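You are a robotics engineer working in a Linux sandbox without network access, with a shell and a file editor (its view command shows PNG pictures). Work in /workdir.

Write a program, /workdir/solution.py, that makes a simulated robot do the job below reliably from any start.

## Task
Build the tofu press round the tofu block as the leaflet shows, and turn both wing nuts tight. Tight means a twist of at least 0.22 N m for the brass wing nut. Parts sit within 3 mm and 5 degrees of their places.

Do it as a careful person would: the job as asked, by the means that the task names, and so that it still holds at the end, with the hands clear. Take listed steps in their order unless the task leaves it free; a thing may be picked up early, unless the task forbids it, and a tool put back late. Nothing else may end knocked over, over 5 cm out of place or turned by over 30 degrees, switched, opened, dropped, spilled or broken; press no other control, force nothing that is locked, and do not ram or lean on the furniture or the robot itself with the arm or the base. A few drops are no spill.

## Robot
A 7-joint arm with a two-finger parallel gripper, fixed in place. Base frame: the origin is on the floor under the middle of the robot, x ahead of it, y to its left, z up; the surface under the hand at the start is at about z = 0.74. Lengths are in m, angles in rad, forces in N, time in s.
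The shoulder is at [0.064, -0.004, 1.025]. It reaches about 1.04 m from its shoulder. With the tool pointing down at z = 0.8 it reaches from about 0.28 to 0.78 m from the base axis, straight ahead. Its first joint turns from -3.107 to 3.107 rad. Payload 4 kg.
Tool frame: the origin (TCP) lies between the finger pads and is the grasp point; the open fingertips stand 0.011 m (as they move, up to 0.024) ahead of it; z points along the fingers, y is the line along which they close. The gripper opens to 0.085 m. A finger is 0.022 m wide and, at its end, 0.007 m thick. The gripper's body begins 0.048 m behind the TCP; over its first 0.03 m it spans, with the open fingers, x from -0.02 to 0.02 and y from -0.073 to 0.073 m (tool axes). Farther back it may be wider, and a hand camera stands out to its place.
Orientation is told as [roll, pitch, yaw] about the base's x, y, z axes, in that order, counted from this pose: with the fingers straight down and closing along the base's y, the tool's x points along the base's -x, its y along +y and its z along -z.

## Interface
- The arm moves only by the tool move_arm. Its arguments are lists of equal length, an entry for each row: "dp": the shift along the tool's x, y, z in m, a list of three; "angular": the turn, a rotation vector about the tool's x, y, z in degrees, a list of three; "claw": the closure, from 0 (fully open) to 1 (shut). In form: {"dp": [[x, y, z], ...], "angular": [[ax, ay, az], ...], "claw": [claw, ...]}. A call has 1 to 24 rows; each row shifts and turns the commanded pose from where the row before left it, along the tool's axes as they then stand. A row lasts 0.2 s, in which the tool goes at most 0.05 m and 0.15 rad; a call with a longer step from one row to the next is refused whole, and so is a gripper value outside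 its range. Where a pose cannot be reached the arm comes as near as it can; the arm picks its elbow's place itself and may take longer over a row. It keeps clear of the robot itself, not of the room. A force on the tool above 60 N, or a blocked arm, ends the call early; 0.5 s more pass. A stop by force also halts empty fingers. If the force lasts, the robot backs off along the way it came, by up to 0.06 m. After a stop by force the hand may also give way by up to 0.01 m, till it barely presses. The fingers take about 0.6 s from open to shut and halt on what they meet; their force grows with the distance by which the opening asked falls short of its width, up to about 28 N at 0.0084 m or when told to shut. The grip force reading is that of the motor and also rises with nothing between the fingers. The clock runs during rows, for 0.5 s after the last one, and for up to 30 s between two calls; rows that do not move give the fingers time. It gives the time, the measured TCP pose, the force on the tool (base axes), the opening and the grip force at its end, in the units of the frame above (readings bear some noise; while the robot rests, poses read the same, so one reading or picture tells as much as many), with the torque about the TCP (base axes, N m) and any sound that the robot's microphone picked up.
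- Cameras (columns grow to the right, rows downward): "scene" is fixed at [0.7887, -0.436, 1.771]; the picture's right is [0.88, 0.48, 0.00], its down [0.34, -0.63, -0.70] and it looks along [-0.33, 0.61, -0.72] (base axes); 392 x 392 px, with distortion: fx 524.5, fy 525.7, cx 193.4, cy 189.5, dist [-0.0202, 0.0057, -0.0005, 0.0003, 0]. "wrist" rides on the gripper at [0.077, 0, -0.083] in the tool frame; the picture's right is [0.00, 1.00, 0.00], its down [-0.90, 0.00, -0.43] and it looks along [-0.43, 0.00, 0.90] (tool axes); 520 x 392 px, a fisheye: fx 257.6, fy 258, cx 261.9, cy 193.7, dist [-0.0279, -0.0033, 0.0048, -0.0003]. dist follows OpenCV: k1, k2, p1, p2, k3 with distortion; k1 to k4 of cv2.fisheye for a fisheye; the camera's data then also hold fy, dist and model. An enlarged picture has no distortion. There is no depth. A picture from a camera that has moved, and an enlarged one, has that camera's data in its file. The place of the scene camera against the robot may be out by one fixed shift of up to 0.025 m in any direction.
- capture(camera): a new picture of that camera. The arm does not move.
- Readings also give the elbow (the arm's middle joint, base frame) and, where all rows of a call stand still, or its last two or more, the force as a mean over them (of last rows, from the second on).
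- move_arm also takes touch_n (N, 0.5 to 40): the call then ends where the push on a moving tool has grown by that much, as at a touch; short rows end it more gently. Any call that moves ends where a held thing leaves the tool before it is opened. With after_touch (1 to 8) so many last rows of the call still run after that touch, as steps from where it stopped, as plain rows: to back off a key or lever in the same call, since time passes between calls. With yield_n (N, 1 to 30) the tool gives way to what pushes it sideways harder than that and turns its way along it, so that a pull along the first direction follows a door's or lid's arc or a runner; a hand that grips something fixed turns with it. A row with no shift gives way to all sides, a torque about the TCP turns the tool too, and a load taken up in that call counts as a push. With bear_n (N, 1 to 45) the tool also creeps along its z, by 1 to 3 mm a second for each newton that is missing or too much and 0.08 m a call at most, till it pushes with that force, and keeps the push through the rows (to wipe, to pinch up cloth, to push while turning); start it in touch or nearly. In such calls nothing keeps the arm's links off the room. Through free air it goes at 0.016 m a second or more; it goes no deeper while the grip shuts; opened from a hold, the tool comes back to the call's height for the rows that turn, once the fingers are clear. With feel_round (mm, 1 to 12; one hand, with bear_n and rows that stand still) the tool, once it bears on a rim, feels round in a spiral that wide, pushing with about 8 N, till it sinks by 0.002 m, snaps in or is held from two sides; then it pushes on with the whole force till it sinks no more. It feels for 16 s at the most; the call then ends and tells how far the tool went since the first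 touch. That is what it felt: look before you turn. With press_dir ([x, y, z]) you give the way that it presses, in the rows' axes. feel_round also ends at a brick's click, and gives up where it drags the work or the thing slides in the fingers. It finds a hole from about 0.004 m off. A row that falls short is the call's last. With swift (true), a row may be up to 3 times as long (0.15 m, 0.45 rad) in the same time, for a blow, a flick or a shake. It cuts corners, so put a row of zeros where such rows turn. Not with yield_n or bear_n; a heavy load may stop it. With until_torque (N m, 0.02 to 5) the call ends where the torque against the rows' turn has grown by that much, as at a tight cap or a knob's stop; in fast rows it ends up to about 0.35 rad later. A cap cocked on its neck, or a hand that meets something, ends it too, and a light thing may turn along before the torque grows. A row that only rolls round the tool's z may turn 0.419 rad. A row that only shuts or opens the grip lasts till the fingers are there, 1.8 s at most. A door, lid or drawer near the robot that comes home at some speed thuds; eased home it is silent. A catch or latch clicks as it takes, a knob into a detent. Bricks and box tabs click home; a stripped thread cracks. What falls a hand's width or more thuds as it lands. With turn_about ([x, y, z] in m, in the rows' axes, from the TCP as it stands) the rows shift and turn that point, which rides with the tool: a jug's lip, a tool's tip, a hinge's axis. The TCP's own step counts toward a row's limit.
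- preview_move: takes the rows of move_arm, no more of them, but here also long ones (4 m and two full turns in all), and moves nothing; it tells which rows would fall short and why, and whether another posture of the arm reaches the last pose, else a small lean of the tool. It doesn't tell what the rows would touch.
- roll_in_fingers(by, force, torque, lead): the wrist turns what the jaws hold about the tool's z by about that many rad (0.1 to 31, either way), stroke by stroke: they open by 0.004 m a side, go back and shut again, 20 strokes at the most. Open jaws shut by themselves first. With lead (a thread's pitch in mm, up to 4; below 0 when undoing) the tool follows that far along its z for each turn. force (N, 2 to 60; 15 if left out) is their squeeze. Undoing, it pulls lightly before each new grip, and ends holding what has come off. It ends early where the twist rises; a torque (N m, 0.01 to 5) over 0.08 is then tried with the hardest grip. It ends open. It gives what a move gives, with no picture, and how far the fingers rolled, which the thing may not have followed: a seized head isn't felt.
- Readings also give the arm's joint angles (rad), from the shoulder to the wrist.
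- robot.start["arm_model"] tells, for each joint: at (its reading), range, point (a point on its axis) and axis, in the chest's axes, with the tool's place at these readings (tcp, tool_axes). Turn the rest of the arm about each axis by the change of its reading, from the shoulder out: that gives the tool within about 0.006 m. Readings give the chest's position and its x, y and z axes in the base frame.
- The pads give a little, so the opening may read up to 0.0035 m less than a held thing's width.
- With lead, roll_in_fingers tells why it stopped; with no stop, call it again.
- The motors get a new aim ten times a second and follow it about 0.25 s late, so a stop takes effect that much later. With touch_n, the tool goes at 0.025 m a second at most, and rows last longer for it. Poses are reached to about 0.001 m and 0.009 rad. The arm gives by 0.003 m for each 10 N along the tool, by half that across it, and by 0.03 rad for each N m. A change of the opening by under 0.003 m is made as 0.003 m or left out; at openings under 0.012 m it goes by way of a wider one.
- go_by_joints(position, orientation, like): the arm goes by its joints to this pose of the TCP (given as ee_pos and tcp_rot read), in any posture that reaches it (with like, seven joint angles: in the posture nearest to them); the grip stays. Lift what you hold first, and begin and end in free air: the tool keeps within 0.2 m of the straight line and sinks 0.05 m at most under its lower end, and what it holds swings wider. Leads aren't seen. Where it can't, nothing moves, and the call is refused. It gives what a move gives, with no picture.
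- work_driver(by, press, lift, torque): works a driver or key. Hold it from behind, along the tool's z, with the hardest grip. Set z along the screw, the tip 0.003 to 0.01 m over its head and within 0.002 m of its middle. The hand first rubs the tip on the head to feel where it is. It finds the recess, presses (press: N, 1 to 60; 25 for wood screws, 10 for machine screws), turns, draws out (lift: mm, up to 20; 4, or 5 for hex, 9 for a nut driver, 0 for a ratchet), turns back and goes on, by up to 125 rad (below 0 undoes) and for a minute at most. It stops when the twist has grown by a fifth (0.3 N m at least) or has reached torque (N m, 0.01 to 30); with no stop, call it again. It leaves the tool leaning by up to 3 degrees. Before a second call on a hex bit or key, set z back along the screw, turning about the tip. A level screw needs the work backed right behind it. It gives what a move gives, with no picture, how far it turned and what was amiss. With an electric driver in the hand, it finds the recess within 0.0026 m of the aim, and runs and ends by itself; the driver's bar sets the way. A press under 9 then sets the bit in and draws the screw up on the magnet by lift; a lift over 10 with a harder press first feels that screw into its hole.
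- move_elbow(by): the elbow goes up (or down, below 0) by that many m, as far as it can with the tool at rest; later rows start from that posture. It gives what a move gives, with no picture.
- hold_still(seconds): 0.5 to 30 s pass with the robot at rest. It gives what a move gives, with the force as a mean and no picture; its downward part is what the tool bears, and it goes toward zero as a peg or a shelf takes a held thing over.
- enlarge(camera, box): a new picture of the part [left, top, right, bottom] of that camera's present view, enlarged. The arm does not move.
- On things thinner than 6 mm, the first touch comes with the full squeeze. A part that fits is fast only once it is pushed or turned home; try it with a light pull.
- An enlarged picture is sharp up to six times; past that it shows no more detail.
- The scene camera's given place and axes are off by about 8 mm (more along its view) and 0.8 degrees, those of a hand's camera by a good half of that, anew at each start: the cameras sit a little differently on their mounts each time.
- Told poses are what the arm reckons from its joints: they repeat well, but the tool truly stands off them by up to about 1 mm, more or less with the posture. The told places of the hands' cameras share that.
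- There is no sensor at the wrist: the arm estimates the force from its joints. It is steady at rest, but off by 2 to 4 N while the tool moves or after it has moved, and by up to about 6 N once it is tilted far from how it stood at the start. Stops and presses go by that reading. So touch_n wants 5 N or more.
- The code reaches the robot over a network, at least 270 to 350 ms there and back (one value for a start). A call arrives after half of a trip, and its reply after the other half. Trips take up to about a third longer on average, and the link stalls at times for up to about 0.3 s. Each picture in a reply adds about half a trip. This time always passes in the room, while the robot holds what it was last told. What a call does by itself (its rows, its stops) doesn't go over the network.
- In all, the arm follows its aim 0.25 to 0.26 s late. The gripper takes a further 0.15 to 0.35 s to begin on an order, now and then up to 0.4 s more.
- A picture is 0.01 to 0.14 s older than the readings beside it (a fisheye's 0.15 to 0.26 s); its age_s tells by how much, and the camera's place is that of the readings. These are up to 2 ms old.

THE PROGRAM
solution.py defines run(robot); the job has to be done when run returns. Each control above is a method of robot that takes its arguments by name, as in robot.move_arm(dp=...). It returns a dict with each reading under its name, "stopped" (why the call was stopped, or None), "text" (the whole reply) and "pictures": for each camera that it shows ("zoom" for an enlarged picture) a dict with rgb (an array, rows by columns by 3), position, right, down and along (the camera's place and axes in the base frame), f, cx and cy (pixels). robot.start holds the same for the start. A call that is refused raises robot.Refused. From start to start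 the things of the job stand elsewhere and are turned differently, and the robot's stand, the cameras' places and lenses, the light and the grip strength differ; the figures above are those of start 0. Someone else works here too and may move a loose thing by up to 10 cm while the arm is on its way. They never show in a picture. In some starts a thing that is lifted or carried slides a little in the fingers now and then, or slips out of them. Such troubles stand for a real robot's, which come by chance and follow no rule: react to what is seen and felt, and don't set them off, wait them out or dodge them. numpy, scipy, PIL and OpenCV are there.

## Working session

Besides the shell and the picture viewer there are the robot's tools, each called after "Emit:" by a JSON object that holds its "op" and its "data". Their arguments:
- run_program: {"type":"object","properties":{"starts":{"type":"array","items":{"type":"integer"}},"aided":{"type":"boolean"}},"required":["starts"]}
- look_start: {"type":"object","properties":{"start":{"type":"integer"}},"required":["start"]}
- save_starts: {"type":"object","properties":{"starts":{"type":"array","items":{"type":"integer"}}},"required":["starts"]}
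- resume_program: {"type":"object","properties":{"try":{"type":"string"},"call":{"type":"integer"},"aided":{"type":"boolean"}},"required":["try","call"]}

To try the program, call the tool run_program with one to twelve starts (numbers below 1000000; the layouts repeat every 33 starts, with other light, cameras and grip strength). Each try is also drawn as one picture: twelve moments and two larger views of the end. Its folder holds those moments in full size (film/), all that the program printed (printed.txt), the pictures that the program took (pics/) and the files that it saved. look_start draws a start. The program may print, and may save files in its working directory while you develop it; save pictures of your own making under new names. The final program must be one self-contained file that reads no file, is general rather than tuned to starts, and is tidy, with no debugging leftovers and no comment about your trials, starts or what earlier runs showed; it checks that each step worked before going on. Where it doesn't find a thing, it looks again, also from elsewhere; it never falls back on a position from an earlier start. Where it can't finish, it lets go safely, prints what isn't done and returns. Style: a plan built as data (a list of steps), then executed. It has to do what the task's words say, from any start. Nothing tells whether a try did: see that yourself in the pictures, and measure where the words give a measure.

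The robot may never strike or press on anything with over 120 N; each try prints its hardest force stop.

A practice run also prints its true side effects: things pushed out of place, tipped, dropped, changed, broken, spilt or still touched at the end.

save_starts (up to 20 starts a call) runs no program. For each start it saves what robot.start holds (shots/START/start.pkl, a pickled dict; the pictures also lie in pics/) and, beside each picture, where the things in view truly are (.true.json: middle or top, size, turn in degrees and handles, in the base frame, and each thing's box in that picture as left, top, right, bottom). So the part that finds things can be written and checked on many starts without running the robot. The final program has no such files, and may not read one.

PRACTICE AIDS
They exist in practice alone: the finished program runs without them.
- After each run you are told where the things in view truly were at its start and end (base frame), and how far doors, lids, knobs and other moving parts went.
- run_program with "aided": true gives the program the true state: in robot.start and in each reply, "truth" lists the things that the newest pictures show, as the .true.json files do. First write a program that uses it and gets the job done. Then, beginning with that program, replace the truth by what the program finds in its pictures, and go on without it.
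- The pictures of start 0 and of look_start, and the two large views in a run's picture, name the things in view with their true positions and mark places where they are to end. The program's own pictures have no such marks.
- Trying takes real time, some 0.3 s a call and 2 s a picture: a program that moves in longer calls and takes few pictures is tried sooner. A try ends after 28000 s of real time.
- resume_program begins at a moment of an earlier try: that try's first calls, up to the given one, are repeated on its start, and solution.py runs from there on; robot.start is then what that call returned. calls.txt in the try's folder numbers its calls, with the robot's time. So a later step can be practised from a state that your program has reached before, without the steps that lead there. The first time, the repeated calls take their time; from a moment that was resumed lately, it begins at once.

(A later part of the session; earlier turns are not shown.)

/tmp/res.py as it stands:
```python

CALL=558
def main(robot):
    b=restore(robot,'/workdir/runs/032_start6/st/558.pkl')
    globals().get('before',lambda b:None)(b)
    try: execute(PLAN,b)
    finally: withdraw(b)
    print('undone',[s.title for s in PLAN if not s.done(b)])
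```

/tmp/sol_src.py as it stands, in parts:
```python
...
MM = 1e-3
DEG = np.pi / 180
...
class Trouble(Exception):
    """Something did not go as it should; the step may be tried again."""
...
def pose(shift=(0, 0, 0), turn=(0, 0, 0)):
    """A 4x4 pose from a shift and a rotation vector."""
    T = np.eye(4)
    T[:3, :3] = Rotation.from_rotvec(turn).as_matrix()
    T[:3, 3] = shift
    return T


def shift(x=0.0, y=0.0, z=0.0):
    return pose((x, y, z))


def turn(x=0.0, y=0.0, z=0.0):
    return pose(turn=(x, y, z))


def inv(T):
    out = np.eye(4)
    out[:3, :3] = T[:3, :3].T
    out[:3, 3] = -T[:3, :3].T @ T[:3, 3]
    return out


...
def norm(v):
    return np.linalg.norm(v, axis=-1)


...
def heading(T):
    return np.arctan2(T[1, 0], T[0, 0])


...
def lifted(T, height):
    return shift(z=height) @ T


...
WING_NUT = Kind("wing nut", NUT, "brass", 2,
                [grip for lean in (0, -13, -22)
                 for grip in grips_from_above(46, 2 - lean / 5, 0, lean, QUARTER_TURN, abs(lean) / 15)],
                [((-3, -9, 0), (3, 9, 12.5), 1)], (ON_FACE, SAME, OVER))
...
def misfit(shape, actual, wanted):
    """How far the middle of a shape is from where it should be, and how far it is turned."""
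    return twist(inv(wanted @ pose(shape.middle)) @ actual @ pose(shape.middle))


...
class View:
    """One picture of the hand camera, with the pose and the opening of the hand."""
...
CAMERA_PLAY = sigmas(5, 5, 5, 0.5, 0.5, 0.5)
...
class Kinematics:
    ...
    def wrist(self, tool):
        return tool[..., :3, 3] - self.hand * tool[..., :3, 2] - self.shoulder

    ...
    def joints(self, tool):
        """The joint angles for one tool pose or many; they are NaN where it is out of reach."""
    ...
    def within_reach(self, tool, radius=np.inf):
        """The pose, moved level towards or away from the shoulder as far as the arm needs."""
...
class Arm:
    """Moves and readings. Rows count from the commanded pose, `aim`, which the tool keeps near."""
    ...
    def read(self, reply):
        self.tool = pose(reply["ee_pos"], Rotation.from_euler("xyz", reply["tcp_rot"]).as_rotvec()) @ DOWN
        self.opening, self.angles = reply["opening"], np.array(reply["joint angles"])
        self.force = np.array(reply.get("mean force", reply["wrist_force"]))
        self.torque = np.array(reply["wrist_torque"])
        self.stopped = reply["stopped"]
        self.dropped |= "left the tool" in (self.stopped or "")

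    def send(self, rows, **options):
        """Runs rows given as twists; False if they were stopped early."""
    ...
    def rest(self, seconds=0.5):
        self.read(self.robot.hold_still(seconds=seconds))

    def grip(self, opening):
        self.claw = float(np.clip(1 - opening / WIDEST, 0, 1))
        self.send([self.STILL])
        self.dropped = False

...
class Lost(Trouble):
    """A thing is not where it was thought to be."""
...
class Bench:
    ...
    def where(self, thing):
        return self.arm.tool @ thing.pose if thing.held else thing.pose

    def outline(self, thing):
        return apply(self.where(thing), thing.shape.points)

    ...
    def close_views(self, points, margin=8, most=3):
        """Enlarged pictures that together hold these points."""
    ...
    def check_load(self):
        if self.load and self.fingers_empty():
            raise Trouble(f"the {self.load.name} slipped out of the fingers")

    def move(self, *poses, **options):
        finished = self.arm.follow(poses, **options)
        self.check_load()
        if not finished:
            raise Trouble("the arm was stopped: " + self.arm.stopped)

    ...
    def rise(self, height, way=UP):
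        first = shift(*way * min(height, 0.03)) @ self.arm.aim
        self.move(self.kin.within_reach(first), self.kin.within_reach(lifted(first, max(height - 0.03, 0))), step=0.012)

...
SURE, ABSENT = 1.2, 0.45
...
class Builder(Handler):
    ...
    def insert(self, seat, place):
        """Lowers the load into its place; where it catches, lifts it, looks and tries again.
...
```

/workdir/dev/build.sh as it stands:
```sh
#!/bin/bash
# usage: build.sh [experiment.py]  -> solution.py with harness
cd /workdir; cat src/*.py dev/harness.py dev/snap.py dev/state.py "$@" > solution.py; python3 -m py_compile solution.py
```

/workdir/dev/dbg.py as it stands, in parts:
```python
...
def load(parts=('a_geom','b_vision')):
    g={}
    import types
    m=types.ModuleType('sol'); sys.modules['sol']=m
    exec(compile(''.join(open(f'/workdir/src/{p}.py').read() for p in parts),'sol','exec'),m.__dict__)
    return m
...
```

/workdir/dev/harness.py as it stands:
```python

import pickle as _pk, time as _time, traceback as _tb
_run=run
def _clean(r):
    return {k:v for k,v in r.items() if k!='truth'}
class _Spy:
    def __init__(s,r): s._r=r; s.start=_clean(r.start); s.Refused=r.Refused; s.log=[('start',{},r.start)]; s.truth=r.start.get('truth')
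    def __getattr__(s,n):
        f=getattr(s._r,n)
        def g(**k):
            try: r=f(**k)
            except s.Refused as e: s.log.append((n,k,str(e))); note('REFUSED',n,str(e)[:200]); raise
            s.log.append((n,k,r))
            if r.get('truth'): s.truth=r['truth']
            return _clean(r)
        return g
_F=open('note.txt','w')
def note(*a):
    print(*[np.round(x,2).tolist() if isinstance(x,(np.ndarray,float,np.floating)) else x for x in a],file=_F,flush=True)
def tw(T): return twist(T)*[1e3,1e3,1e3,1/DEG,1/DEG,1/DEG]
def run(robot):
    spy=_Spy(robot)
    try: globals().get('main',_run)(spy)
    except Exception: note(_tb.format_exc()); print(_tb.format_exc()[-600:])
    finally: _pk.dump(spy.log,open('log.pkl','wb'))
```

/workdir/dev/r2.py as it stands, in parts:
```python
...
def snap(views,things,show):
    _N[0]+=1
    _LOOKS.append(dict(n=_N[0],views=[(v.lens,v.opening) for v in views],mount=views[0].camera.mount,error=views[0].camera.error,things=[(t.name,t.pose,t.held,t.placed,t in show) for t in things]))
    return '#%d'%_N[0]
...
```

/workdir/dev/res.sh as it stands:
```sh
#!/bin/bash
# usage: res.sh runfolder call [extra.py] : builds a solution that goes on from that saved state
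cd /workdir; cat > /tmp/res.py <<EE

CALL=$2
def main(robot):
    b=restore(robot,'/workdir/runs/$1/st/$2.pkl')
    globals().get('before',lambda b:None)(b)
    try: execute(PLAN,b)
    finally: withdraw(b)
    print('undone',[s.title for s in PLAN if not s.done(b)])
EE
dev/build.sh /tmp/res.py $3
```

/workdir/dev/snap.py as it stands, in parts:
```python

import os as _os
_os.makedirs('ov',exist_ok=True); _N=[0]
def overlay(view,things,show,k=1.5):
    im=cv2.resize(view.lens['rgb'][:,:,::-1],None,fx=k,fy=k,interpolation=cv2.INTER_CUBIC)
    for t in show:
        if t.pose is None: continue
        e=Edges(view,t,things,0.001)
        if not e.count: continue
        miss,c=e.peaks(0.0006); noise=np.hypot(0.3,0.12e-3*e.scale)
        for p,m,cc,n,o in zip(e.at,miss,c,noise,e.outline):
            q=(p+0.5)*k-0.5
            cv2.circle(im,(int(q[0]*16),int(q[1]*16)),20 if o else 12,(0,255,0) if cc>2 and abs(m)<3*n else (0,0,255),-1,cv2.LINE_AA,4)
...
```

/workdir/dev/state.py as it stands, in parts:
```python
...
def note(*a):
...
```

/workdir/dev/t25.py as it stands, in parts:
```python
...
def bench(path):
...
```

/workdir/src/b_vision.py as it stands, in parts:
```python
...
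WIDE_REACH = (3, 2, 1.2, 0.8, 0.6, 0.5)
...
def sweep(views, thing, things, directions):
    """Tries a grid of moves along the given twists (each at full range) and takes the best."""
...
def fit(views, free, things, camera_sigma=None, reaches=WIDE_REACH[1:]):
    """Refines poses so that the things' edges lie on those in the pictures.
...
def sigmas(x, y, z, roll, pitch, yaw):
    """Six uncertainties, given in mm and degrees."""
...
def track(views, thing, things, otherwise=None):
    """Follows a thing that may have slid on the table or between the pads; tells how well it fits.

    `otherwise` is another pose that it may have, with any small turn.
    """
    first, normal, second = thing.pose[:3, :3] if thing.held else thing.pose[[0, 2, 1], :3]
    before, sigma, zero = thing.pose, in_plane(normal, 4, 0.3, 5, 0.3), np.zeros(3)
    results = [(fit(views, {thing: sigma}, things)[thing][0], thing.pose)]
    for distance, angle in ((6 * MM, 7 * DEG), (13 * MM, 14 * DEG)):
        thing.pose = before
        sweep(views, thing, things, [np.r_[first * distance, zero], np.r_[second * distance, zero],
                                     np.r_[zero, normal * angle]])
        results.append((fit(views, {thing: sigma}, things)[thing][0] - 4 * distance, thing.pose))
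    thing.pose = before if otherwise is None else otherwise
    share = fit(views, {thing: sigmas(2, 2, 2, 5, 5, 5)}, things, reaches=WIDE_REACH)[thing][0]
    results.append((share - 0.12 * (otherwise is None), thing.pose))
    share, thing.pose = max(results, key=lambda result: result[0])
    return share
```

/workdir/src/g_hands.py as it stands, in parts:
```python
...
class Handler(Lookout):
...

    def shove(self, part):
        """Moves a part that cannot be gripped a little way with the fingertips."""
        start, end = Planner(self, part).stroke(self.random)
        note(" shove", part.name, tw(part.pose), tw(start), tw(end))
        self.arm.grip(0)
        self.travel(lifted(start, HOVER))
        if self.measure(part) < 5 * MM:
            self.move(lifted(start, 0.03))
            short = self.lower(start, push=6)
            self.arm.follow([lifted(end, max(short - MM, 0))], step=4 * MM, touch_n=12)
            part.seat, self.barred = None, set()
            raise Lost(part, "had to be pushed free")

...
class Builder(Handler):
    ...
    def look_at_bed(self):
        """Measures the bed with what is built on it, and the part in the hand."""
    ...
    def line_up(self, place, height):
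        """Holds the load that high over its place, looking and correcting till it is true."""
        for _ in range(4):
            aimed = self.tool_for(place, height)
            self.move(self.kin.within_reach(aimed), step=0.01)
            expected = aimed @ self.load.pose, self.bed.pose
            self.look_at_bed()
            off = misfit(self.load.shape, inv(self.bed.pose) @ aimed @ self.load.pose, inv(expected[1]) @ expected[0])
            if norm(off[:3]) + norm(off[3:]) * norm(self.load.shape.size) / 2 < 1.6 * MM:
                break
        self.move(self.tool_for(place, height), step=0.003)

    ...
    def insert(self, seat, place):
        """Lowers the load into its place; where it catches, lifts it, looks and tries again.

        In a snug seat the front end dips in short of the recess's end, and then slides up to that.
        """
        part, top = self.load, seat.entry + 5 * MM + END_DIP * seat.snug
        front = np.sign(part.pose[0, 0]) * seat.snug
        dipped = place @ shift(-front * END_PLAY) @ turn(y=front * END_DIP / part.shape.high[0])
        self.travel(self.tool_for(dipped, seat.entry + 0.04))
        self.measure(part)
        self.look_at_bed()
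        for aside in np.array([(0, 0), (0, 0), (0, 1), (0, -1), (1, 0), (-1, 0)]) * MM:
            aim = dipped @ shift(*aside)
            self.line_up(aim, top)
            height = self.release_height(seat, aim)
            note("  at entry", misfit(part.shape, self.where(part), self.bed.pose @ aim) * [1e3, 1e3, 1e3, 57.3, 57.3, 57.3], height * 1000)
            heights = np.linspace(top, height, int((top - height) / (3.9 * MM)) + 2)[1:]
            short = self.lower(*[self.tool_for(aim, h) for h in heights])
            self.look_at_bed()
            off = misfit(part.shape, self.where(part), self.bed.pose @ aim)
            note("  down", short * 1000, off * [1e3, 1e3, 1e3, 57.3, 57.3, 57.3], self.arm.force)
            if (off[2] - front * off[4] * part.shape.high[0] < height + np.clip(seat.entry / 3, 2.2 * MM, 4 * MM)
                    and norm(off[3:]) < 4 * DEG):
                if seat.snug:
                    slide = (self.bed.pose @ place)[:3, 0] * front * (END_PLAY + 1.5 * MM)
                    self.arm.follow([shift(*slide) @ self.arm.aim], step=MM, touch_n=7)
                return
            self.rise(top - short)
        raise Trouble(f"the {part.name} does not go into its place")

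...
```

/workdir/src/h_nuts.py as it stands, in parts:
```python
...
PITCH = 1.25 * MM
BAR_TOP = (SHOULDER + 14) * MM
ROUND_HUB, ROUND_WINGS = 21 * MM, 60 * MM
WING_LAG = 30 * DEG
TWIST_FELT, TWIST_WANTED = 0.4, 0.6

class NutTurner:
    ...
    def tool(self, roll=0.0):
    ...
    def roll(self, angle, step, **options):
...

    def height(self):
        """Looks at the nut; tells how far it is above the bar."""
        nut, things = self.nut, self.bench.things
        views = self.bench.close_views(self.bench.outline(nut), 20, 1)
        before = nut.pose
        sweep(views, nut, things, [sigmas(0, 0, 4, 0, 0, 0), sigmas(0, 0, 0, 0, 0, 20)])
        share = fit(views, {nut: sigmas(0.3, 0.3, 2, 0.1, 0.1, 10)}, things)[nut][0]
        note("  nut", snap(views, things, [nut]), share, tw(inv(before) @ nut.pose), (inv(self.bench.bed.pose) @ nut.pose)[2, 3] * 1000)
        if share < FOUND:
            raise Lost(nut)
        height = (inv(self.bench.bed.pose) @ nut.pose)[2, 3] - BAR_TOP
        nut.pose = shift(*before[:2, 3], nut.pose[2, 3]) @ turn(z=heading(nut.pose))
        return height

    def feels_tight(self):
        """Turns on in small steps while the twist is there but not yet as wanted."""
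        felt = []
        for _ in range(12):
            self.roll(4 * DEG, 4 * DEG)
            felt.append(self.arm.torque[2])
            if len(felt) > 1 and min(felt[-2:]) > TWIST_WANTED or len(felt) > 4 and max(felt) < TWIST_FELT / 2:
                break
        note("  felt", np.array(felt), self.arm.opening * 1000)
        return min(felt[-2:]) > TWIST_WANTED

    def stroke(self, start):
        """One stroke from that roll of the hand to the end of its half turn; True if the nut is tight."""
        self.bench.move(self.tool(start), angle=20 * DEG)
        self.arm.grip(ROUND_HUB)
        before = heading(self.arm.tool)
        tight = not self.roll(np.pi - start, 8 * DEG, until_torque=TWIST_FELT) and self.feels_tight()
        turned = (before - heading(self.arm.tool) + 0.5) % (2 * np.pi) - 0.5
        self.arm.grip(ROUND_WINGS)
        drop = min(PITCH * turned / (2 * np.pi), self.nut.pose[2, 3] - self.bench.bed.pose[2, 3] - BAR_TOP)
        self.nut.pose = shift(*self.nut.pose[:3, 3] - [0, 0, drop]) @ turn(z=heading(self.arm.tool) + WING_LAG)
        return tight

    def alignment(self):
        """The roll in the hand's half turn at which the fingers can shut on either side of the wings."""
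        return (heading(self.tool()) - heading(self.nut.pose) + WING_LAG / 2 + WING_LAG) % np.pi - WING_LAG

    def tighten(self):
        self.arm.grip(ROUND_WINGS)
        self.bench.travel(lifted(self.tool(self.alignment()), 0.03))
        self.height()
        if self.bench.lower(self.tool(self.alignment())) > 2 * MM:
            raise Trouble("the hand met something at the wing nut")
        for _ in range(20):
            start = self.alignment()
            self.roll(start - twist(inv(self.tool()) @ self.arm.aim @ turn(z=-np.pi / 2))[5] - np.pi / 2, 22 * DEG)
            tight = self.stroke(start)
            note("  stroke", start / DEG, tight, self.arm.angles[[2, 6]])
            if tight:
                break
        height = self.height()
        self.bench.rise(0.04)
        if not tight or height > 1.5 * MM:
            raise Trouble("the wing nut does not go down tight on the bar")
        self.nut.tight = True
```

View /tmp/s.png

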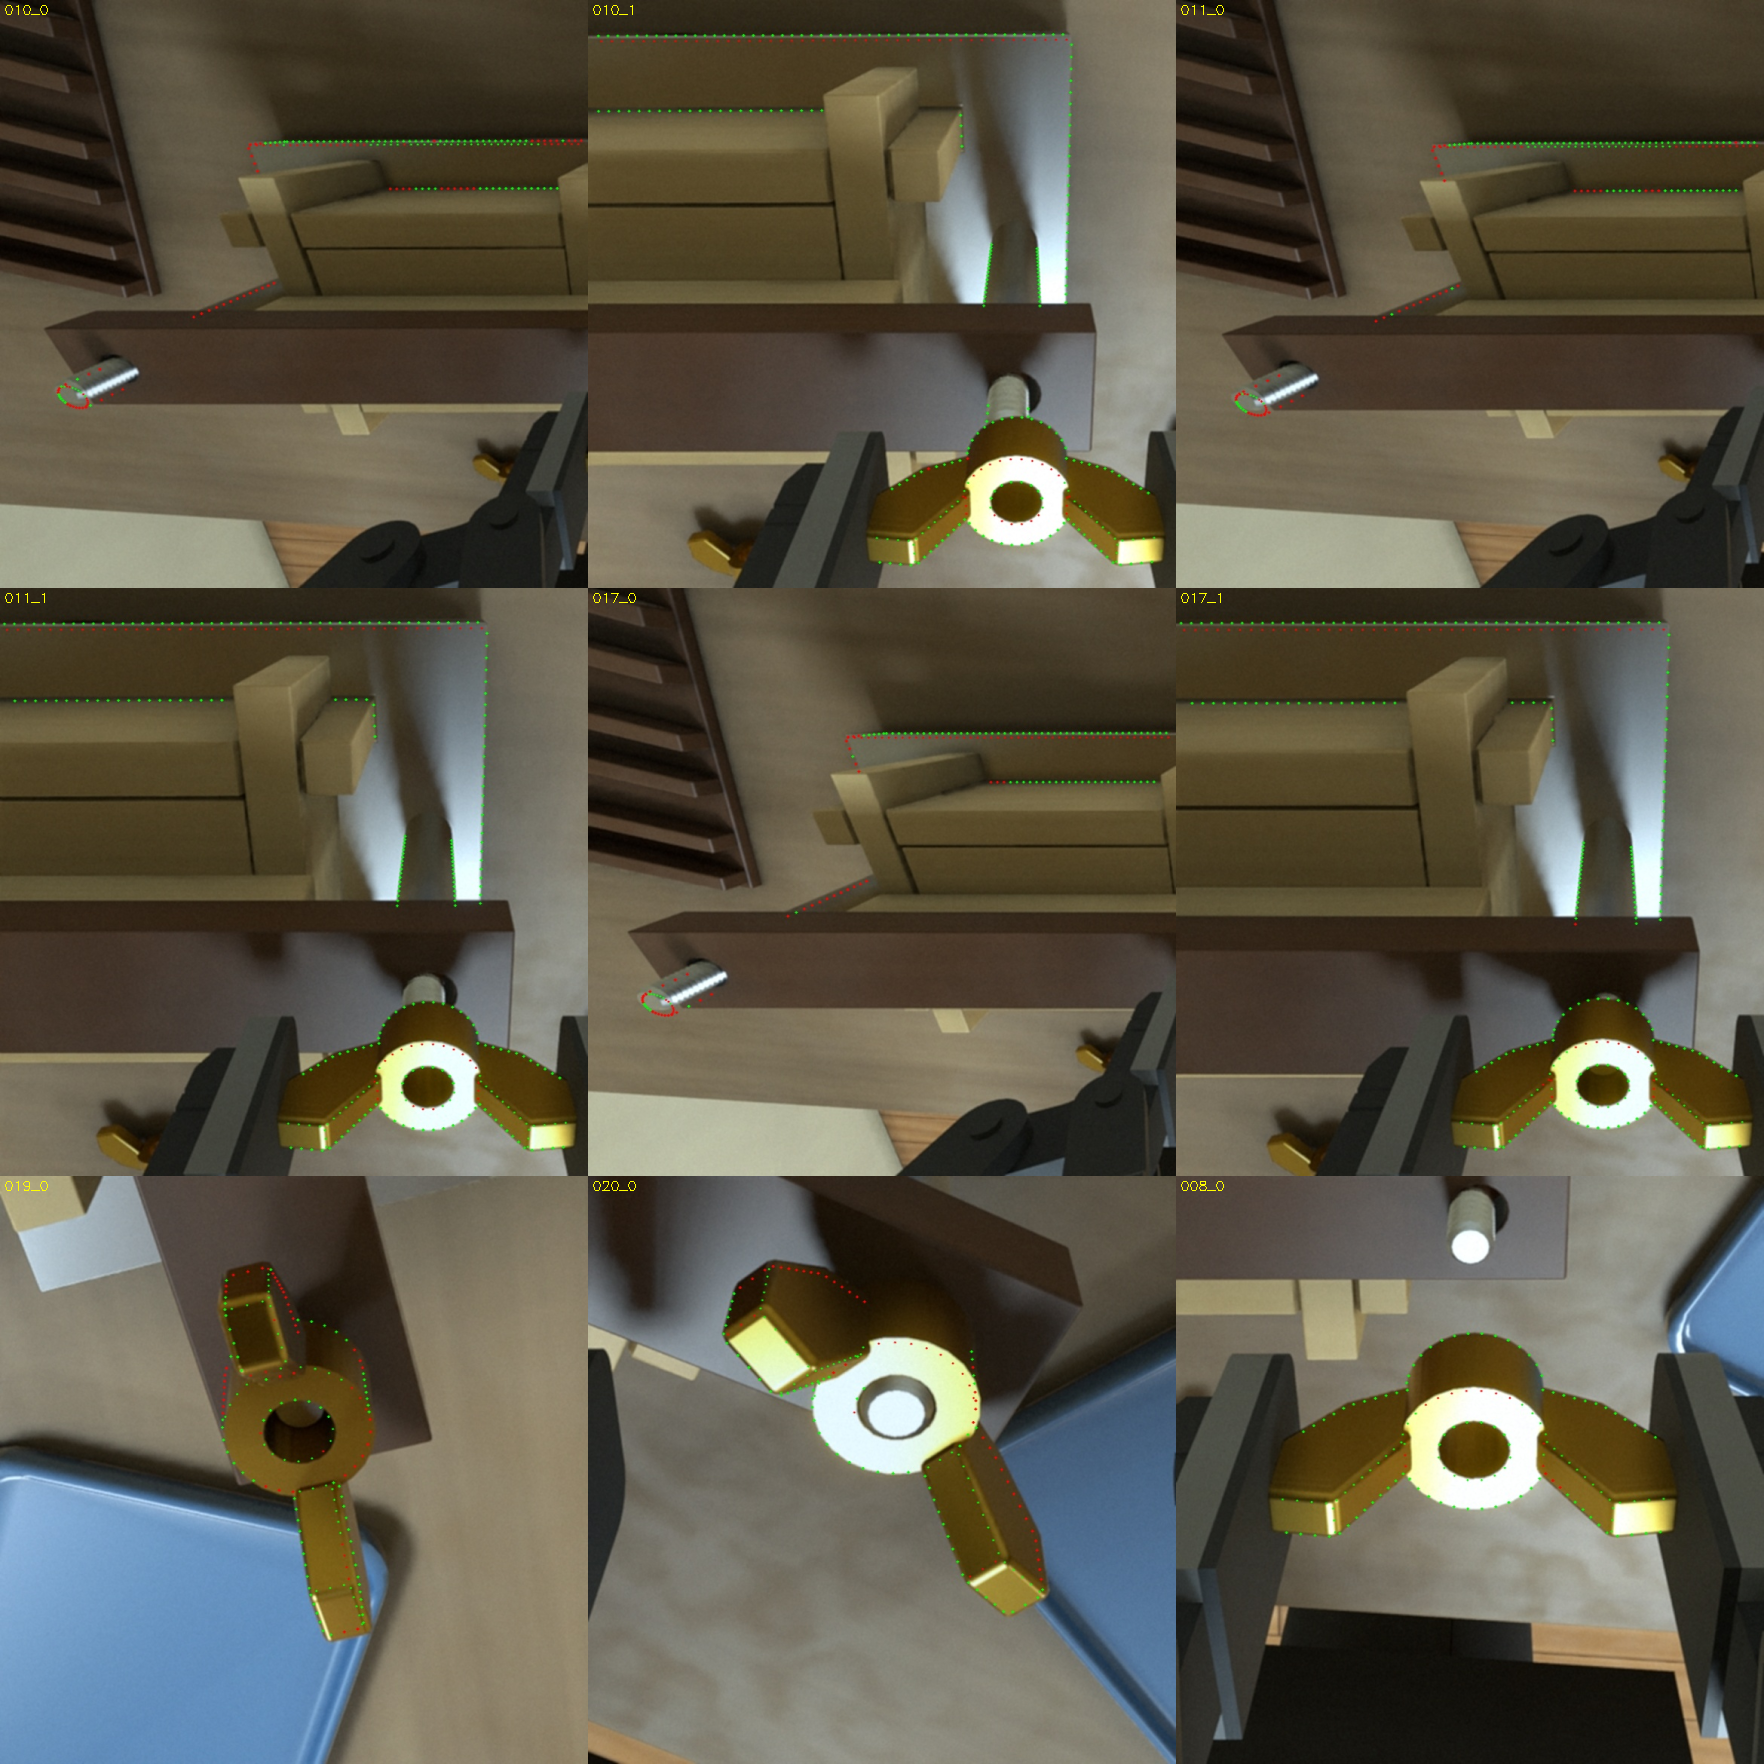

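```bash
cd /workdir && python3 - <<'E'
def sub(path, old, new, count=1):
    s=open(path).read()
    assert s.count(old)>=1, (path, old[:60])
    open(path,'w').write(s.replace(old,new,count))
p='src/g_hands.py'
sub(p,'''            self.look_at_bed()
            off = misfit(part.shape, self.where(part), self.bed.pose @ aim)
''','''            if short > 2 * MM and part.kind is WING_NUT:
                self.feel_round()
            self.look_at_bed()
            off = misfit(part.shape, self.where(part), self.bed.pose @ aim)
''')
sub(p,'''            self.rise(top - short)
''','''            self.rise(top - off[2])
''')
sub(p,'''    def shove(self, part):''','''    def feel_round(self):
        """Bears lightly on the load and feels round for the place where it sinks in."""
        p0 = self.arm.tool
        self.arm.send([Arm.STILL] * 2, bear_n=6, feel_round=4, press_dir=(-self.arm.tool[2, :3]).tolist())
        self.arm.aim = self.arm.tool
        note("  feel", (self.arm.tool - p0)[:3, 3] * 1000, self.arm.force, self.robot.log[-1][2]["text"][-300:])
        self.check_load()

    def shove(self, part):''')
p='src/h_nuts.py'
sub(p,"TWIST_FELT, TWIST_WANTED = 0.4, 0.6","TWIST_FELT, TWIST_WANTED = 0.4, 0.55")
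s=open(p).read()
a=s.index('    def height(self)'); b=s.index('    def alignment(')
s=s[:a]+'''    def height(self):
        """Looks at the nut; tells how far it is above the bar."""
        nut, things = self.nut, self.bench.things
        views = self.bench.close_views(self.bench.outline(nut), 20, 1)
        before = nut.pose
        sweep(views, nut, things, [sigmas(0, 0, 4, 0, 0, 0), sigmas(0, 0, 0, 0, 0, 20)])
        share = fit(views, {nut: sigmas(0.7, 0.7, 2, 0.1, 0.1, 10)}, things, reaches=WIDE_REACH)[nut][0]
        note("  nut", snap(views, things, [nut]), share, tw(inv(before) @ nut.pose), (inv(self.bench.bed.pose) @ nut.pose)[2, 3] * 1000)
        height = (inv(self.bench.bed.pose) @ nut.pose)[2, 3] - BAR_TOP
        if share < ABSENT:
            nut.pose = before
            raise Lost(nut)
        nut.pose = shift(*before[:2, 3], nut.pose[2, 3]) @ turn(z=heading(nut.pose))
        return height

    def press_on(self, idle):
        """Turns on in small steps while a twist is there but not yet as wanted; tells the twist reached."""
        felt = []
        for _ in range(16):
            self.roll(3 * DEG, 3 * DEG)
            felt.append(self.arm.torque[2] - idle)
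            if felt[-1] > TWIST_WANTED or len(felt) > 5 and max(felt) < TWIST_FELT / 2:
                break
        self.arm.rest()
        note("  felt", idle, np.array(felt), self.arm.torque[2])
        return self.arm.torque[2]

    def stroke(self, start):
        """One stroke from that roll of the hand to the end of its half turn; tells the twist that stopped it."""
        self.bench.move(self.tool(start), angle=20 * DEG)
        self.arm.grip(ROUND_HUB)
        before, idle = heading(self.arm.tool), self.arm.torque[2]
        borne = None if self.roll(np.pi - start, 8 * DEG, until_torque=TWIST_FELT) else self.press_on(idle)
        turned = (before - heading(self.arm.tool) + 0.5) % (2 * np.pi) - 0.5
        self.arm.grip(ROUND_WINGS)
        drop = min(PITCH * turned / (2 * np.pi), self.nut.pose[2, 3] - self.bench.bed.pose[2, 3] - BAR_TOP)
        self.nut.pose = shift(*self.nut.pose[:3, 3] - [0, 0, drop]) @ turn(z=heading(self.arm.tool) + WING_LAG)
        note("   idle", idle, self.arm.torque[2], self.robot_elbow())
        return 0.0 if borne is None else borne - self.arm.torque[2]

    def robot_elbow(self):
        return np.array(self.bench.robot.log[-1][2]["elbow"])

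'''+s[b:]
s=s.replace('''            tight = self.stroke(start)
            note("  stroke", start / DEG, tight, self.arm.angles[[2, 6]])
            if tight:
                break''','''            reached = self.stroke(start)
            note("  stroke", start / DEG, reached, self.arm.angles[[2, 6]])
            if reached > TWIST_FELT:
                break''')
s=s.replace('''        if not tight or height > 1.5 * MM:
            raise Trouble("the wing nut does not go down tight on the bar")
''','''        if reached < TWIST_FELT or height > 2.5 * MM:
            raise Trouble("the wing nut does not go down tight on the bar")
        print(f"A wing nut is down on the bar with a twist of {reached:.2f} N m.")
''')
open(p,'w').write(s)
sub('src/b_vision.py',"((6 * MM, 7 * DEG), (13 * MM, 14 * DEG))","((6 * MM, 7 * DEG), (13 * MM, 14 * DEG), (22 * MM, 14 * DEG))")
E
dev/res.sh 032_start6 558
```

```text
(no output)
```

Emit:
{"op": "resume_program", "data": {"try": "032_start6", "call": 558, "aided": true}}

```text
start 6: the program ran to its end; ended at 2210 s after 429 calls; force stops 0; side effects: none; picture: runs/034_start6/film.png
truly, at the start (base frame, m): steel press bed middle [0.473, 0.082, 0.805], turned -84.0 degrees; slatted drain board middle [0.639, 0.156, 0.747], turned 147.0 degrees; firm tofu block middle [0.408, -0.16, 0.765], turned -117.0 degrees; long side board middle [0.562, 0.329, 0.78], turned -99.0 degrees; long side board middle [0.612, 0.321, 0.78], turned -99.0 degrees; short end board middle [0.464, 0.345, 0.776], turned -99.0 degrees; short end board middle [0.513, 0.337, 0.776], turned -99.0 degrees; press lid middle [0.49, -0.417, 0.755], turned -92.0 degrees; dark cross bar middle [0.666, -0.321, 0.747], turned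 146.0 degrees; brass wing nut middle [0.332, 0.092, 0.749], turned 101.0 degrees; brass wing nut middle [0.318, 0.329, 0.749], turned -97.0 degrees; blue tofu dish middle [0.408, -0.16, 0.745], turned -114.0 degrees
truly, at the end (base frame, m): steel press bed middle [0.473, 0.082, 0.805], turned -84.0 degrees; firm tofu block middle [0.474, 0.081, 0.792], turned -84.0 degrees; long side board middle [0.509, 0.085, 0.788], turned -84.0 degrees; long side board middle [0.437, 0.078, 0.788], turned -84.0 degrees; short end board middle [0.478, 0.028, 0.792], turned -174.0 degrees; short end board middle [0.468, 0.135, 0.792], turned -174.0 degrees; press lid middle [0.473, 0.08, 0.828], turned 96.0 degrees; dark cross bar middle [0.474, 0.081, 0.851], turned -84.0 degrees; brass wing nut middle [0.464, 0.169, 0.87], turned 98.0 degrees; brass wing nut middle [0.482, -0.006, 0.87], turned 70.0 degrees; board rack middle [0.538, 0.333, 0.749], turned -99.0 degrees; blue tofu dish middle [0.408, -0.16, 0.745], turned -114.0 degrees
A wing nut is down on the bar with a twist of 0.65 N m.
While fitting the second wing nut: a pose is out of reach.
While fitting the second wing nut: a pose is out of reach.
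A wing nut is down on the bar with a twist of 0.68 N m.
undone []
```

```bash
cd /workdir; grep -v -E "cand|sighting|confirm|review|seated|  bed|measure" runs/034_start6/note.txt | cut -c1-330
```

```text
STEP fitting the first wing nut 2
 move wing nut False 11.16 9.0 [329.46, 325.88, 748.57, 65.48, -74.83, -74.77] [350.0, 320.0, 740.0, 0.0, 0.0, 180.0] [-0.0, 15.41, 26.1, 100.84, -100.84, 41.77]
  grip wing nut 46.0 None [-2.07, -1.98, 1.26]
 move wing nut True 0.07 9.0 [350.6, 319.72, 739.97, 0.02, -0.11, 179.44] [481.11, -6.45, 863.19, -0.04, 0.02, 95.51] [-0.0, -0.0, 23.54, -127.28, 127.28, 0.0]
  grip wing nut 45.6 None [0.57, -0.18, -0.51]
  at entry [-0.1, 0.37, 11.53, -0.09, 0.03, 0.16] 0.7
  lower stopped stopped in row 4: the force on the tool changed by as much as was asked; the commanded pose now lies on the row's line, as far along as the tool got [-0.2, -2.1, 0.1] [-0.24, 0.1, -6.33, -0.03, 0.09, -0.16]
  feel [2.5, 1.3, -5.3] [-1.41, -1.43, 5.18] z of: [4.189, -4.014]
the tool went since the first touch: [0.0025, 0.0015, -0.0054]
chest position: [-0.0, 0.0002, 1.0248]
chest axes: [[1.0, 0.0, 0.0], [0.0, 1.0, 0.0], [0.0, 0.0, 1.0]]
  down 6.33 [1.26, -3.0, 2.06, -0.63, -0.04, 0.26] [-1.41, -1.43, 5.18]
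STEP tightening the first wing nut 73
  nut #13 0.84 [0.24, -0.53, 0.08, 0.0, 0.01, 0.44] 124.4
   idle 0.07 -0.06 [0.25, 0.1, 1.39]
  stroke 8.26 0.0 [0.75, -1.16]
   idle -0.09 0.02 [0.24, -0.09, 1.39]
  stroke -14.85 0.0 [-0.62, -1.92]
   idle 0.05 -0.06 [0.25, -0.13, 1.38]
  stroke -15.02 0.0 [-0.84, -2.06]
   idle 0.02 -0.03 [0.25, -0.16, 1.36]
  stroke -15.02 0.0 [-0.97, -2.16]
   idle -0.1 0.12 [0.26, -0.17, 1.36]
  stroke -14.62 0.0 [-1.0, -2.18]
   idle -0.01 -0.12 [0.26, -0.17, 1.35]
  stroke -14.9 0.0 [-1.04, -2.21]
   idle -0.04 0.13 [0.26, -0.18, 1.35]
  stroke -14.9 0.0 [-1.08, -2.24]
   idle 0.05 -0.08 [0.26, -0.19, 1.34]
  stroke -15.02 0.0 [-1.12, -2.27]
   idle 0.01 -0.11 [0.27, -0.19, 1.33]
  stroke -15.02 0.0 [-1.15, -2.3]
   idle 0.0 -0.07 [0.27, -0.2, 1.33]
  stroke -14.85 0.0 [-1.19, -2.33]
   idle -0.18 -0.08 [0.27, -0.21, 1.32]
  stroke -14.62 0.0 [-1.23, -2.35]
   idle -0.13 0.0 [0.28, -0.22, 1.31]
  stroke -15.02 0.0 [-1.26, -2.38]
  felt -0.04 [0.03, 0.45, 0.12, 0.48, 0.8] 0.5
   idle -0.04 -0.15 [0.32, -0.27, 1.22]
  stroke -14.85 0.65 [-1.6, -0.44]
  nut #14 0.79 [0.29, -0.55, -1.26, -0.0, 0.01, 7.07] 116.65
STEP fitting the second wing nut 153
 move wing nut False 17.56 9.0 [319.0, 88.38, 749.72, 62.62, 78.8, 78.77] [350.0, 248.0, 749.0, 0.0, 127.28, 127.28] [-0.0, 13.94, 18.65, 69.28, -69.28, 69.28]
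  grip wing nut 46.0 None [-2.32, -0.77, 0.25]
 move wing nut False 10.41 9.0 [352.69, 246.18, 748.02, -12.82, -121.52, -120.91] [350.0, 260.0, 740.0, 0.0, 0.0, 90.0] [-0.0, 15.41, 26.1, 100.84, -100.84, 41.77]
  grip wing nut 46.0 None [-1.42, 0.66, -0.95]
TROUBLE a pose is out of reach 184
  found wing nut 1.41 [355.04, 250.11, 748.58, -90.91, -11.9, 33.56]
STEP fitting the second wing nut 216
 move wing nut False 10.37 9.0 [355.02, 250.11, 748.59, -90.9, -11.93, 33.6] [350.0, 260.0, 740.0, -0.0, -0.0, -90.0] [0.0, -15.41, 26.1, -100.84, -100.84, -41.77]
  grip wing nut 46.0 None [-0.66, -0.66, 1.41]
TROUBLE a pose is out of reach 227
  found wing nut 1.48 [349.16, 254.64, 754.03, 30.98, -138.42, -86.95]
STEP fitting the second wing nut 259
 move wing nut False 10.87 9.0 [349.21, 254.59, 754.11, 30.98, -138.42, -86.94] [620.0, -120.0, 740.0, 0.0, 0.0, 90.0] [-0.0, 15.41, 26.1, 100.84, -100.84, 41.77]
  grip wing nut 46.0 None [-2.02, 0.88, 0.89]
 move wing nut True 0.1 9.0 [613.9, -120.97, 739.98, 0.01, 0.02, 91.03] [464.33, 167.83, 863.53, 0.1, 0.16, 125.35] [-0.0, -0.0, 23.54, -127.28, 127.28, 0.0]
  grip wing nut 45.6 None [-0.24, -1.15, 1.6]
  at entry [-0.27, 0.36, 12.41, -0.19, -0.12, -0.14] 0.7
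  lower stopped stopped in row 5: the force on the tool changed by as much as was asked; the commanded pose now lies on the row's line, as far along as the tool got [-1.75, -1.47, 9.67] [-0.13, 0.76, -5.4, 0.12, 0.13, 0.14]
  feel [-1.3, 3.0, -5.5] [0.36, -0.97, 5.52] z of: [4.363, -3.84]
the tool went since the first touch: [-0.0013, 0.0026, -0.0056]
chest position: [-0.0, 0.0002, 1.0248]
chest axes: [[1.0, 0.0, 0.0], [0.0, 1.0, 0.0], [0.0, 0.0, 1.0]]
  down 5.4 [2.34, -1.19, 0.72, -0.11, -0.03, -0.36] [0.36, -0.97, 5.52]
STEP tightening the second wing nut 326
  nut #38 0.84 [0.14, 0.2, 1.1, 0.0, 0.0, 0.19] 124.55
   idle -0.06 -0.09 [0.2, 0.2, 1.37]
  stroke 2.42 0.0 [0.96, -1.01]
   idle -0.13 -0.13 [0.3, -0.05, 1.37]
  stroke -15.13 0.0 [-0.86, -2.07]
   idle 0.01 -0.02 [0.31, -0.05, 1.36]
  stroke -15.13 0.0 [-0.91, -2.11]
   idle 0.0 -0.04 [0.31, -0.06, 1.36]
  stroke -14.9 0.0 [-0.95, -2.14]
   idle -0.01 -0.01 [0.31, -0.06, 1.35]
  stroke -15.13 0.0 [-0.97, -2.15]
   idle 0.04 -0.07 [0.32, -0.07, 1.35]
  stroke -14.9 0.0 [-1.02, -2.2]
   idle 0.06 -0.05 [0.32, -0.07, 1.34]
  stroke -15.02 0.0 [-1.04, -2.2]
   idle -0.05 -0.04 [0.33, -0.08, 1.34]
  stroke -15.02 0.0 [-1.09, -2.25]
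   idle -0.03 0.0 [0.34, -0.09, 1.33]
  stroke -15.02 0.0 [-1.12, -2.27]
   idle 0.01 -0.09 [0.34, -0.09, 1.32]
  stroke -14.73 0.0 [-1.16, -2.29]
   idle 0.02 -0.18 [0.35, -0.1, 1.32]
  stroke -15.13 0.0 [-1.19, -2.32]
   idle -0.15 -0.15 [0.35, -0.1, 1.31]
  stroke -14.9 0.0 [-1.22, -2.34]
  felt -0.04 [0.16, -0.03, 0.14, 0.55, 0.95] 0.62
   idle -0.04 -0.06 [0.42, -0.14, 1.2]
  stroke -14.9 0.68 [-1.63, -0.37]
  nut #39 0.89 [0.07, -0.29, -0.45, -0.0, -0.0, 8.49] 117.53
STEP checking the finished press 404
```

```bash
cd /workdir && cat > dev/t26.py <<'E'
import sys; sys.path.insert(0,'/workdir/dev')
from t25 import *
import glob
sts=sorted(glob.glob('/workdir/runs/034_start6/st/*.pkl'),key=lambda f:int(f.split('/')[-1][:-4])); print(sts)
b=bench(sts[-1]); log=pickle.load(open('/workdir/runs/034_start6/log.pkl','rb'))
print('survey error',tw(b.camera.error))
V=[];op=.085
for i,(n,k,r) in enumerate(log):
    if isinstance(r,str): continue
    op=r.get('opening',op); p=r.get('pictures') or {}
    if i>300 and op>.08 and n in('enlarge','capture'): V.append(View(p.get('zoom') or p['wrist'],b.camera,op))
print(len(V))
e0=b.camera.error; P=[t.pose for t in b.things]
for name,free in (('bed',{b.bed:sigmas(2,2,.1,.03,.03,1)}),('bed z free',{b.bed:sigmas(2,2,2,.03,.03,1)}),
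   ('all',{t:(sigmas(2,2,.1,.03,.03,1) if t is b.bed else sigmas(1,1,.1,.05,.05,2 if t.kind is not WING_NUT else 10)) for t in b.things if t.seat or t is b.bed})):
    b.camera.error=e0
    for t,T in zip(b.things,P): t.pose=T
    for t in b.things:
        if t.kind is WING_NUT: t.pose=b.bed.pose@shift(np.sign((inv(b.bed.pose)@t.pose)[0,3])*.088,0,.118)@turn(z=heading(inv(b.bed.pose)@t.pose))
    for _ in range(3): f=fit(V,free,b.things,CAMERA_PLAY,(2,1.2,.8,.6,.5))
    print(name,tw(b.camera.error),tw(b.bed.pose),{t.name:round(v[0],2) for t,v in f.items()})
    if name=='all': print([(t.name,tw(inv(b.bed.pose)@t.pose)) for t in free])
E
python3 dev/t26.py | sed 's/np.float64//g'; grep -E "coarse|fine|survey" runs/032_start6/note.txt
```

```text
['/workdir/runs/034_start6/st/559.pkl', '/workdir/runs/034_start6/st/630.pkl', '/workdir/runs/034_start6/st/710.pkl', '/workdir/runs/034_start6/st/773.pkl', '/workdir/runs/034_start6/st/816.pkl', '/workdir/runs/034_start6/st/883.pkl', '/workdir/runs/034_start6/st/961.pkl']
survey error [ 1.72 -1.33  2.79  0.04  0.16  0.06]
14
bed [ 2.31  0.59  3.36  0.39 -0.02  0.37] [472.51  81.07 740.01   0.01  -0.02 -84.53] {'press bed': (0.74)}
bed z free [ 2.33  0.62  3.32  0.38 -0.02  0.37] [472.51  81.09 740.13   0.01  -0.03 -84.54] {'press bed': (0.74)}
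all [ 1.58 -0.09  3.1   0.29  0.14 -0.06] [472.52  81.01 739.93   0.02  -0.03 -84.09] {'press bed': (0.75), 'tofu': 0.0, 'drain board': 0.0, 'cross bar': (0.92), 'lid': (0.7), 'long board': (0.79), 'short board': (0.86), 'wing nut': (0.79)}
[('press bed', array([0., 0., 0., 0., 0., 0.])), ('tofu', array([ 0.67,  0.38, 30.94,  0.03,  0.02, -0.39])), ('drain board', array([-0.16,  0.04, 18.05, -0.01,  0.02, -0.26])), ('cross bar', array([  0.96,   0.96, 103.95,  -0.07,   0.05, 179.77])), ('lid', array([  1.15,   0.21,  73.49,   0.05,  -0.02, 179.97])), ('long board', array([  0.56, -36.17,  14.11,  -0.08,   0.12, 179.99])), ('long board', array([ 0.13, 35.76, 14.05, -0.04, -0.01, -0.06])), ('short board', array([-53.29,   0.01,  21.72,   0.  ,   0.06,  90.16])), ('short board', array([ 54.26,  -0.65,  22.11,  -0.06,  -0.02, -89.9 ])), ('wing nut', array([ -88.21,    0.25,  117.95,   -0.04,   -0.02, -178.75])), ('wing nut', array([ 87.81,   0.22, 117.87,   0.04,   0.02, 154.83]))]
  coarse [1.32, -2.65, 0.9, -0.2, 0.17, 0.14]
  fine [1.83, -1.17, 3.07, 0.13, 0.09, 0.13] 0.78
  survey #1 [1.72, -1.33, 2.79, 0.04, 0.16, 0.06]
```

```bash
cd /workdir && grep -B6 "TROUBLE a pose" runs/034_start6/note.txt | cut -c1-200 | head -8; cat > /tmp/d.py <<'E'
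import sys; sys.path.insert(0,'/workdir/dev')
from t25 import *
b=bench('/workdir/runs/032_start6/st/558.pkl')
def untw(v): v=np.array(v,float); return pose(v[:3]*MM,v[3:]*DEG)
to=untw([350,260,740,0,0,90]); g=untw([-0.0, 15.41, 26.1, 100.84, -100.84, 41.77])
for s in (0,14,-14):
  for h in (0,.03,.06,.1,.13,.16):
    T=b.kin.within_reach(lifted(to@inv(inv(g)@turn(z=s*DEG)),h)); print(s,h,b.kin.joints(T),norm(b.kin.wrist(T)).round(3))
print(b.kin.limits,b.kin.near)
E
python3 /tmp/d.py
```

```text
  measure #18 wing nut 0.88 [0.02, 0.01, 0.02, -0.09, -0.04, -0.01]
  measure #19 wing nut 0.79 [-2.7, -0.98, -1.89, 0.29, -0.31, 11.77]
 move wing nut False 10.41 9.0 [352.69, 246.18, 748.02, -12.82, -121.52, -120.91] [350.0, 260.0, 740.0, 0.0, 0.0, 90.0] [-0.0, 15.41, 26.1, 100.84, -100.84, 41.77]
  measure #20 wing nut 0.82 [0.12, 0.51, 0.56, 1.15, -0.87, 2.99]
  grip wing nut 46.0 None [-1.42, 0.66, -0.95]
  measure #21 wing nut 0.93 [-0.19, -1.03, 1.27, 1.22, 2.69, 11.16]
TROUBLE a pose is out of reach 184
--
0 0 [ 1.36  0.88  0.    2.45 -1.19 -0.84 -0.24] 0.269
0 0.03 [ 1.36  0.77  0.    2.46 -1.28 -0.81 -0.11] 0.266
0 0.06 [ 1.36  0.65  0.    2.46 -1.39 -0.78  0.05] 0.266
0 0.1 [ 1.36  0.5   0.    2.44  1.58  0.76 -2.86] 0.272
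0 0.13 [ 1.36  0.4   0.    2.41  1.44  0.77 -2.67] 0.281
0 0.16 [ 1.36  0.3   0.    2.38  1.31  0.8  -2.49] 0.292
14 0 [nan nan nan nan nan nan nan] 0.325
14 0.03 [nan nan nan nan nan nan nan] 0.323
14 0.06 [ 1.38  0.67  0.    2.28  1.34  0.81 -2.88] 0.323
14 0.1 [ 1.38  0.55  0.    2.26  1.22  0.85 -2.7 ] 0.328
14 0.13 [ 1.38  0.47  0.    2.24  1.13  0.89 -2.57] 0.335
14 0.16 [ 1.38  0.39  0.    2.21  1.06  0.94 -2.45] 0.344
-14 0 [ 1.27  0.88  0.    2.47 -0.87 -0.91 -0.23] 0.262
-14 0.03 [ 1.27  0.77  0.    2.47 -0.95 -0.84 -0.11] 0.262
-14 0.06 [ 1.27  0.65  0.    2.47 -1.04 -0.78  0.02] 0.262
-14 0.1 [ 1.27  0.5   0.    2.47 -1.2  -0.71  0.23] 0.262
-14 0.13 [ 1.27  0.38  0.    2.47 -1.33 -0.67  0.41] 0.262
-14 0.16 [ 1.27  0.25  0.    2.47  1.65  0.65 -2.53] 0.262
[[-3.05  3.05]
 [-2.2   2.2 ]
 [-3.05  3.05]
 [ 0.03  2.53]
 [-3.05  3.05]
 [-2.04  2.04]
 [-3.05  3.05]] 0.26199535956836756
```

```bash
cd /workdir && wc -l src/*.py && cat dev/build.sh dev/res.sh && ls
```

```text
   281 src/a_geom.py
   163 src/a_kinds.py
   246 src/b_vision.py
   299 src/c_find.py
   146 src/d_arm.py
   310 src/e_bench.py
   187 src/f_plan.py
   260 src/g_hands.py
   104 src/h_nuts.py
   125 src/i_job.py
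  2121 total
#!/bin/bash
# usage: build.sh [experiment.py]  -> solution.py with harness
cd /workdir; cat src/*.py dev/harness.py dev/snap.py dev/state.py "$@" > solution.py; python3 -m py_compile solution.py
#!/bin/bash
# usage: res.sh runfolder call [extra.py] : builds a solution that goes on from that saved state
cd /workdir; cat > /tmp/res.py <<EE

CALL=$2
def main(robot):
    b=restore(robot,'/workdir/runs/$1/st/$2.pkl')
    globals().get('before',lambda b:None)(b)
    try: execute(PLAN,b)
    finally: withdraw(b)
    print('undone',[s.title for s in PLAN if not s.done(b)])
EE
dev/build.sh /tmp/res.py $3
__pycache__
dev
out
pics
runs
shots
solution.py
src
start0
```

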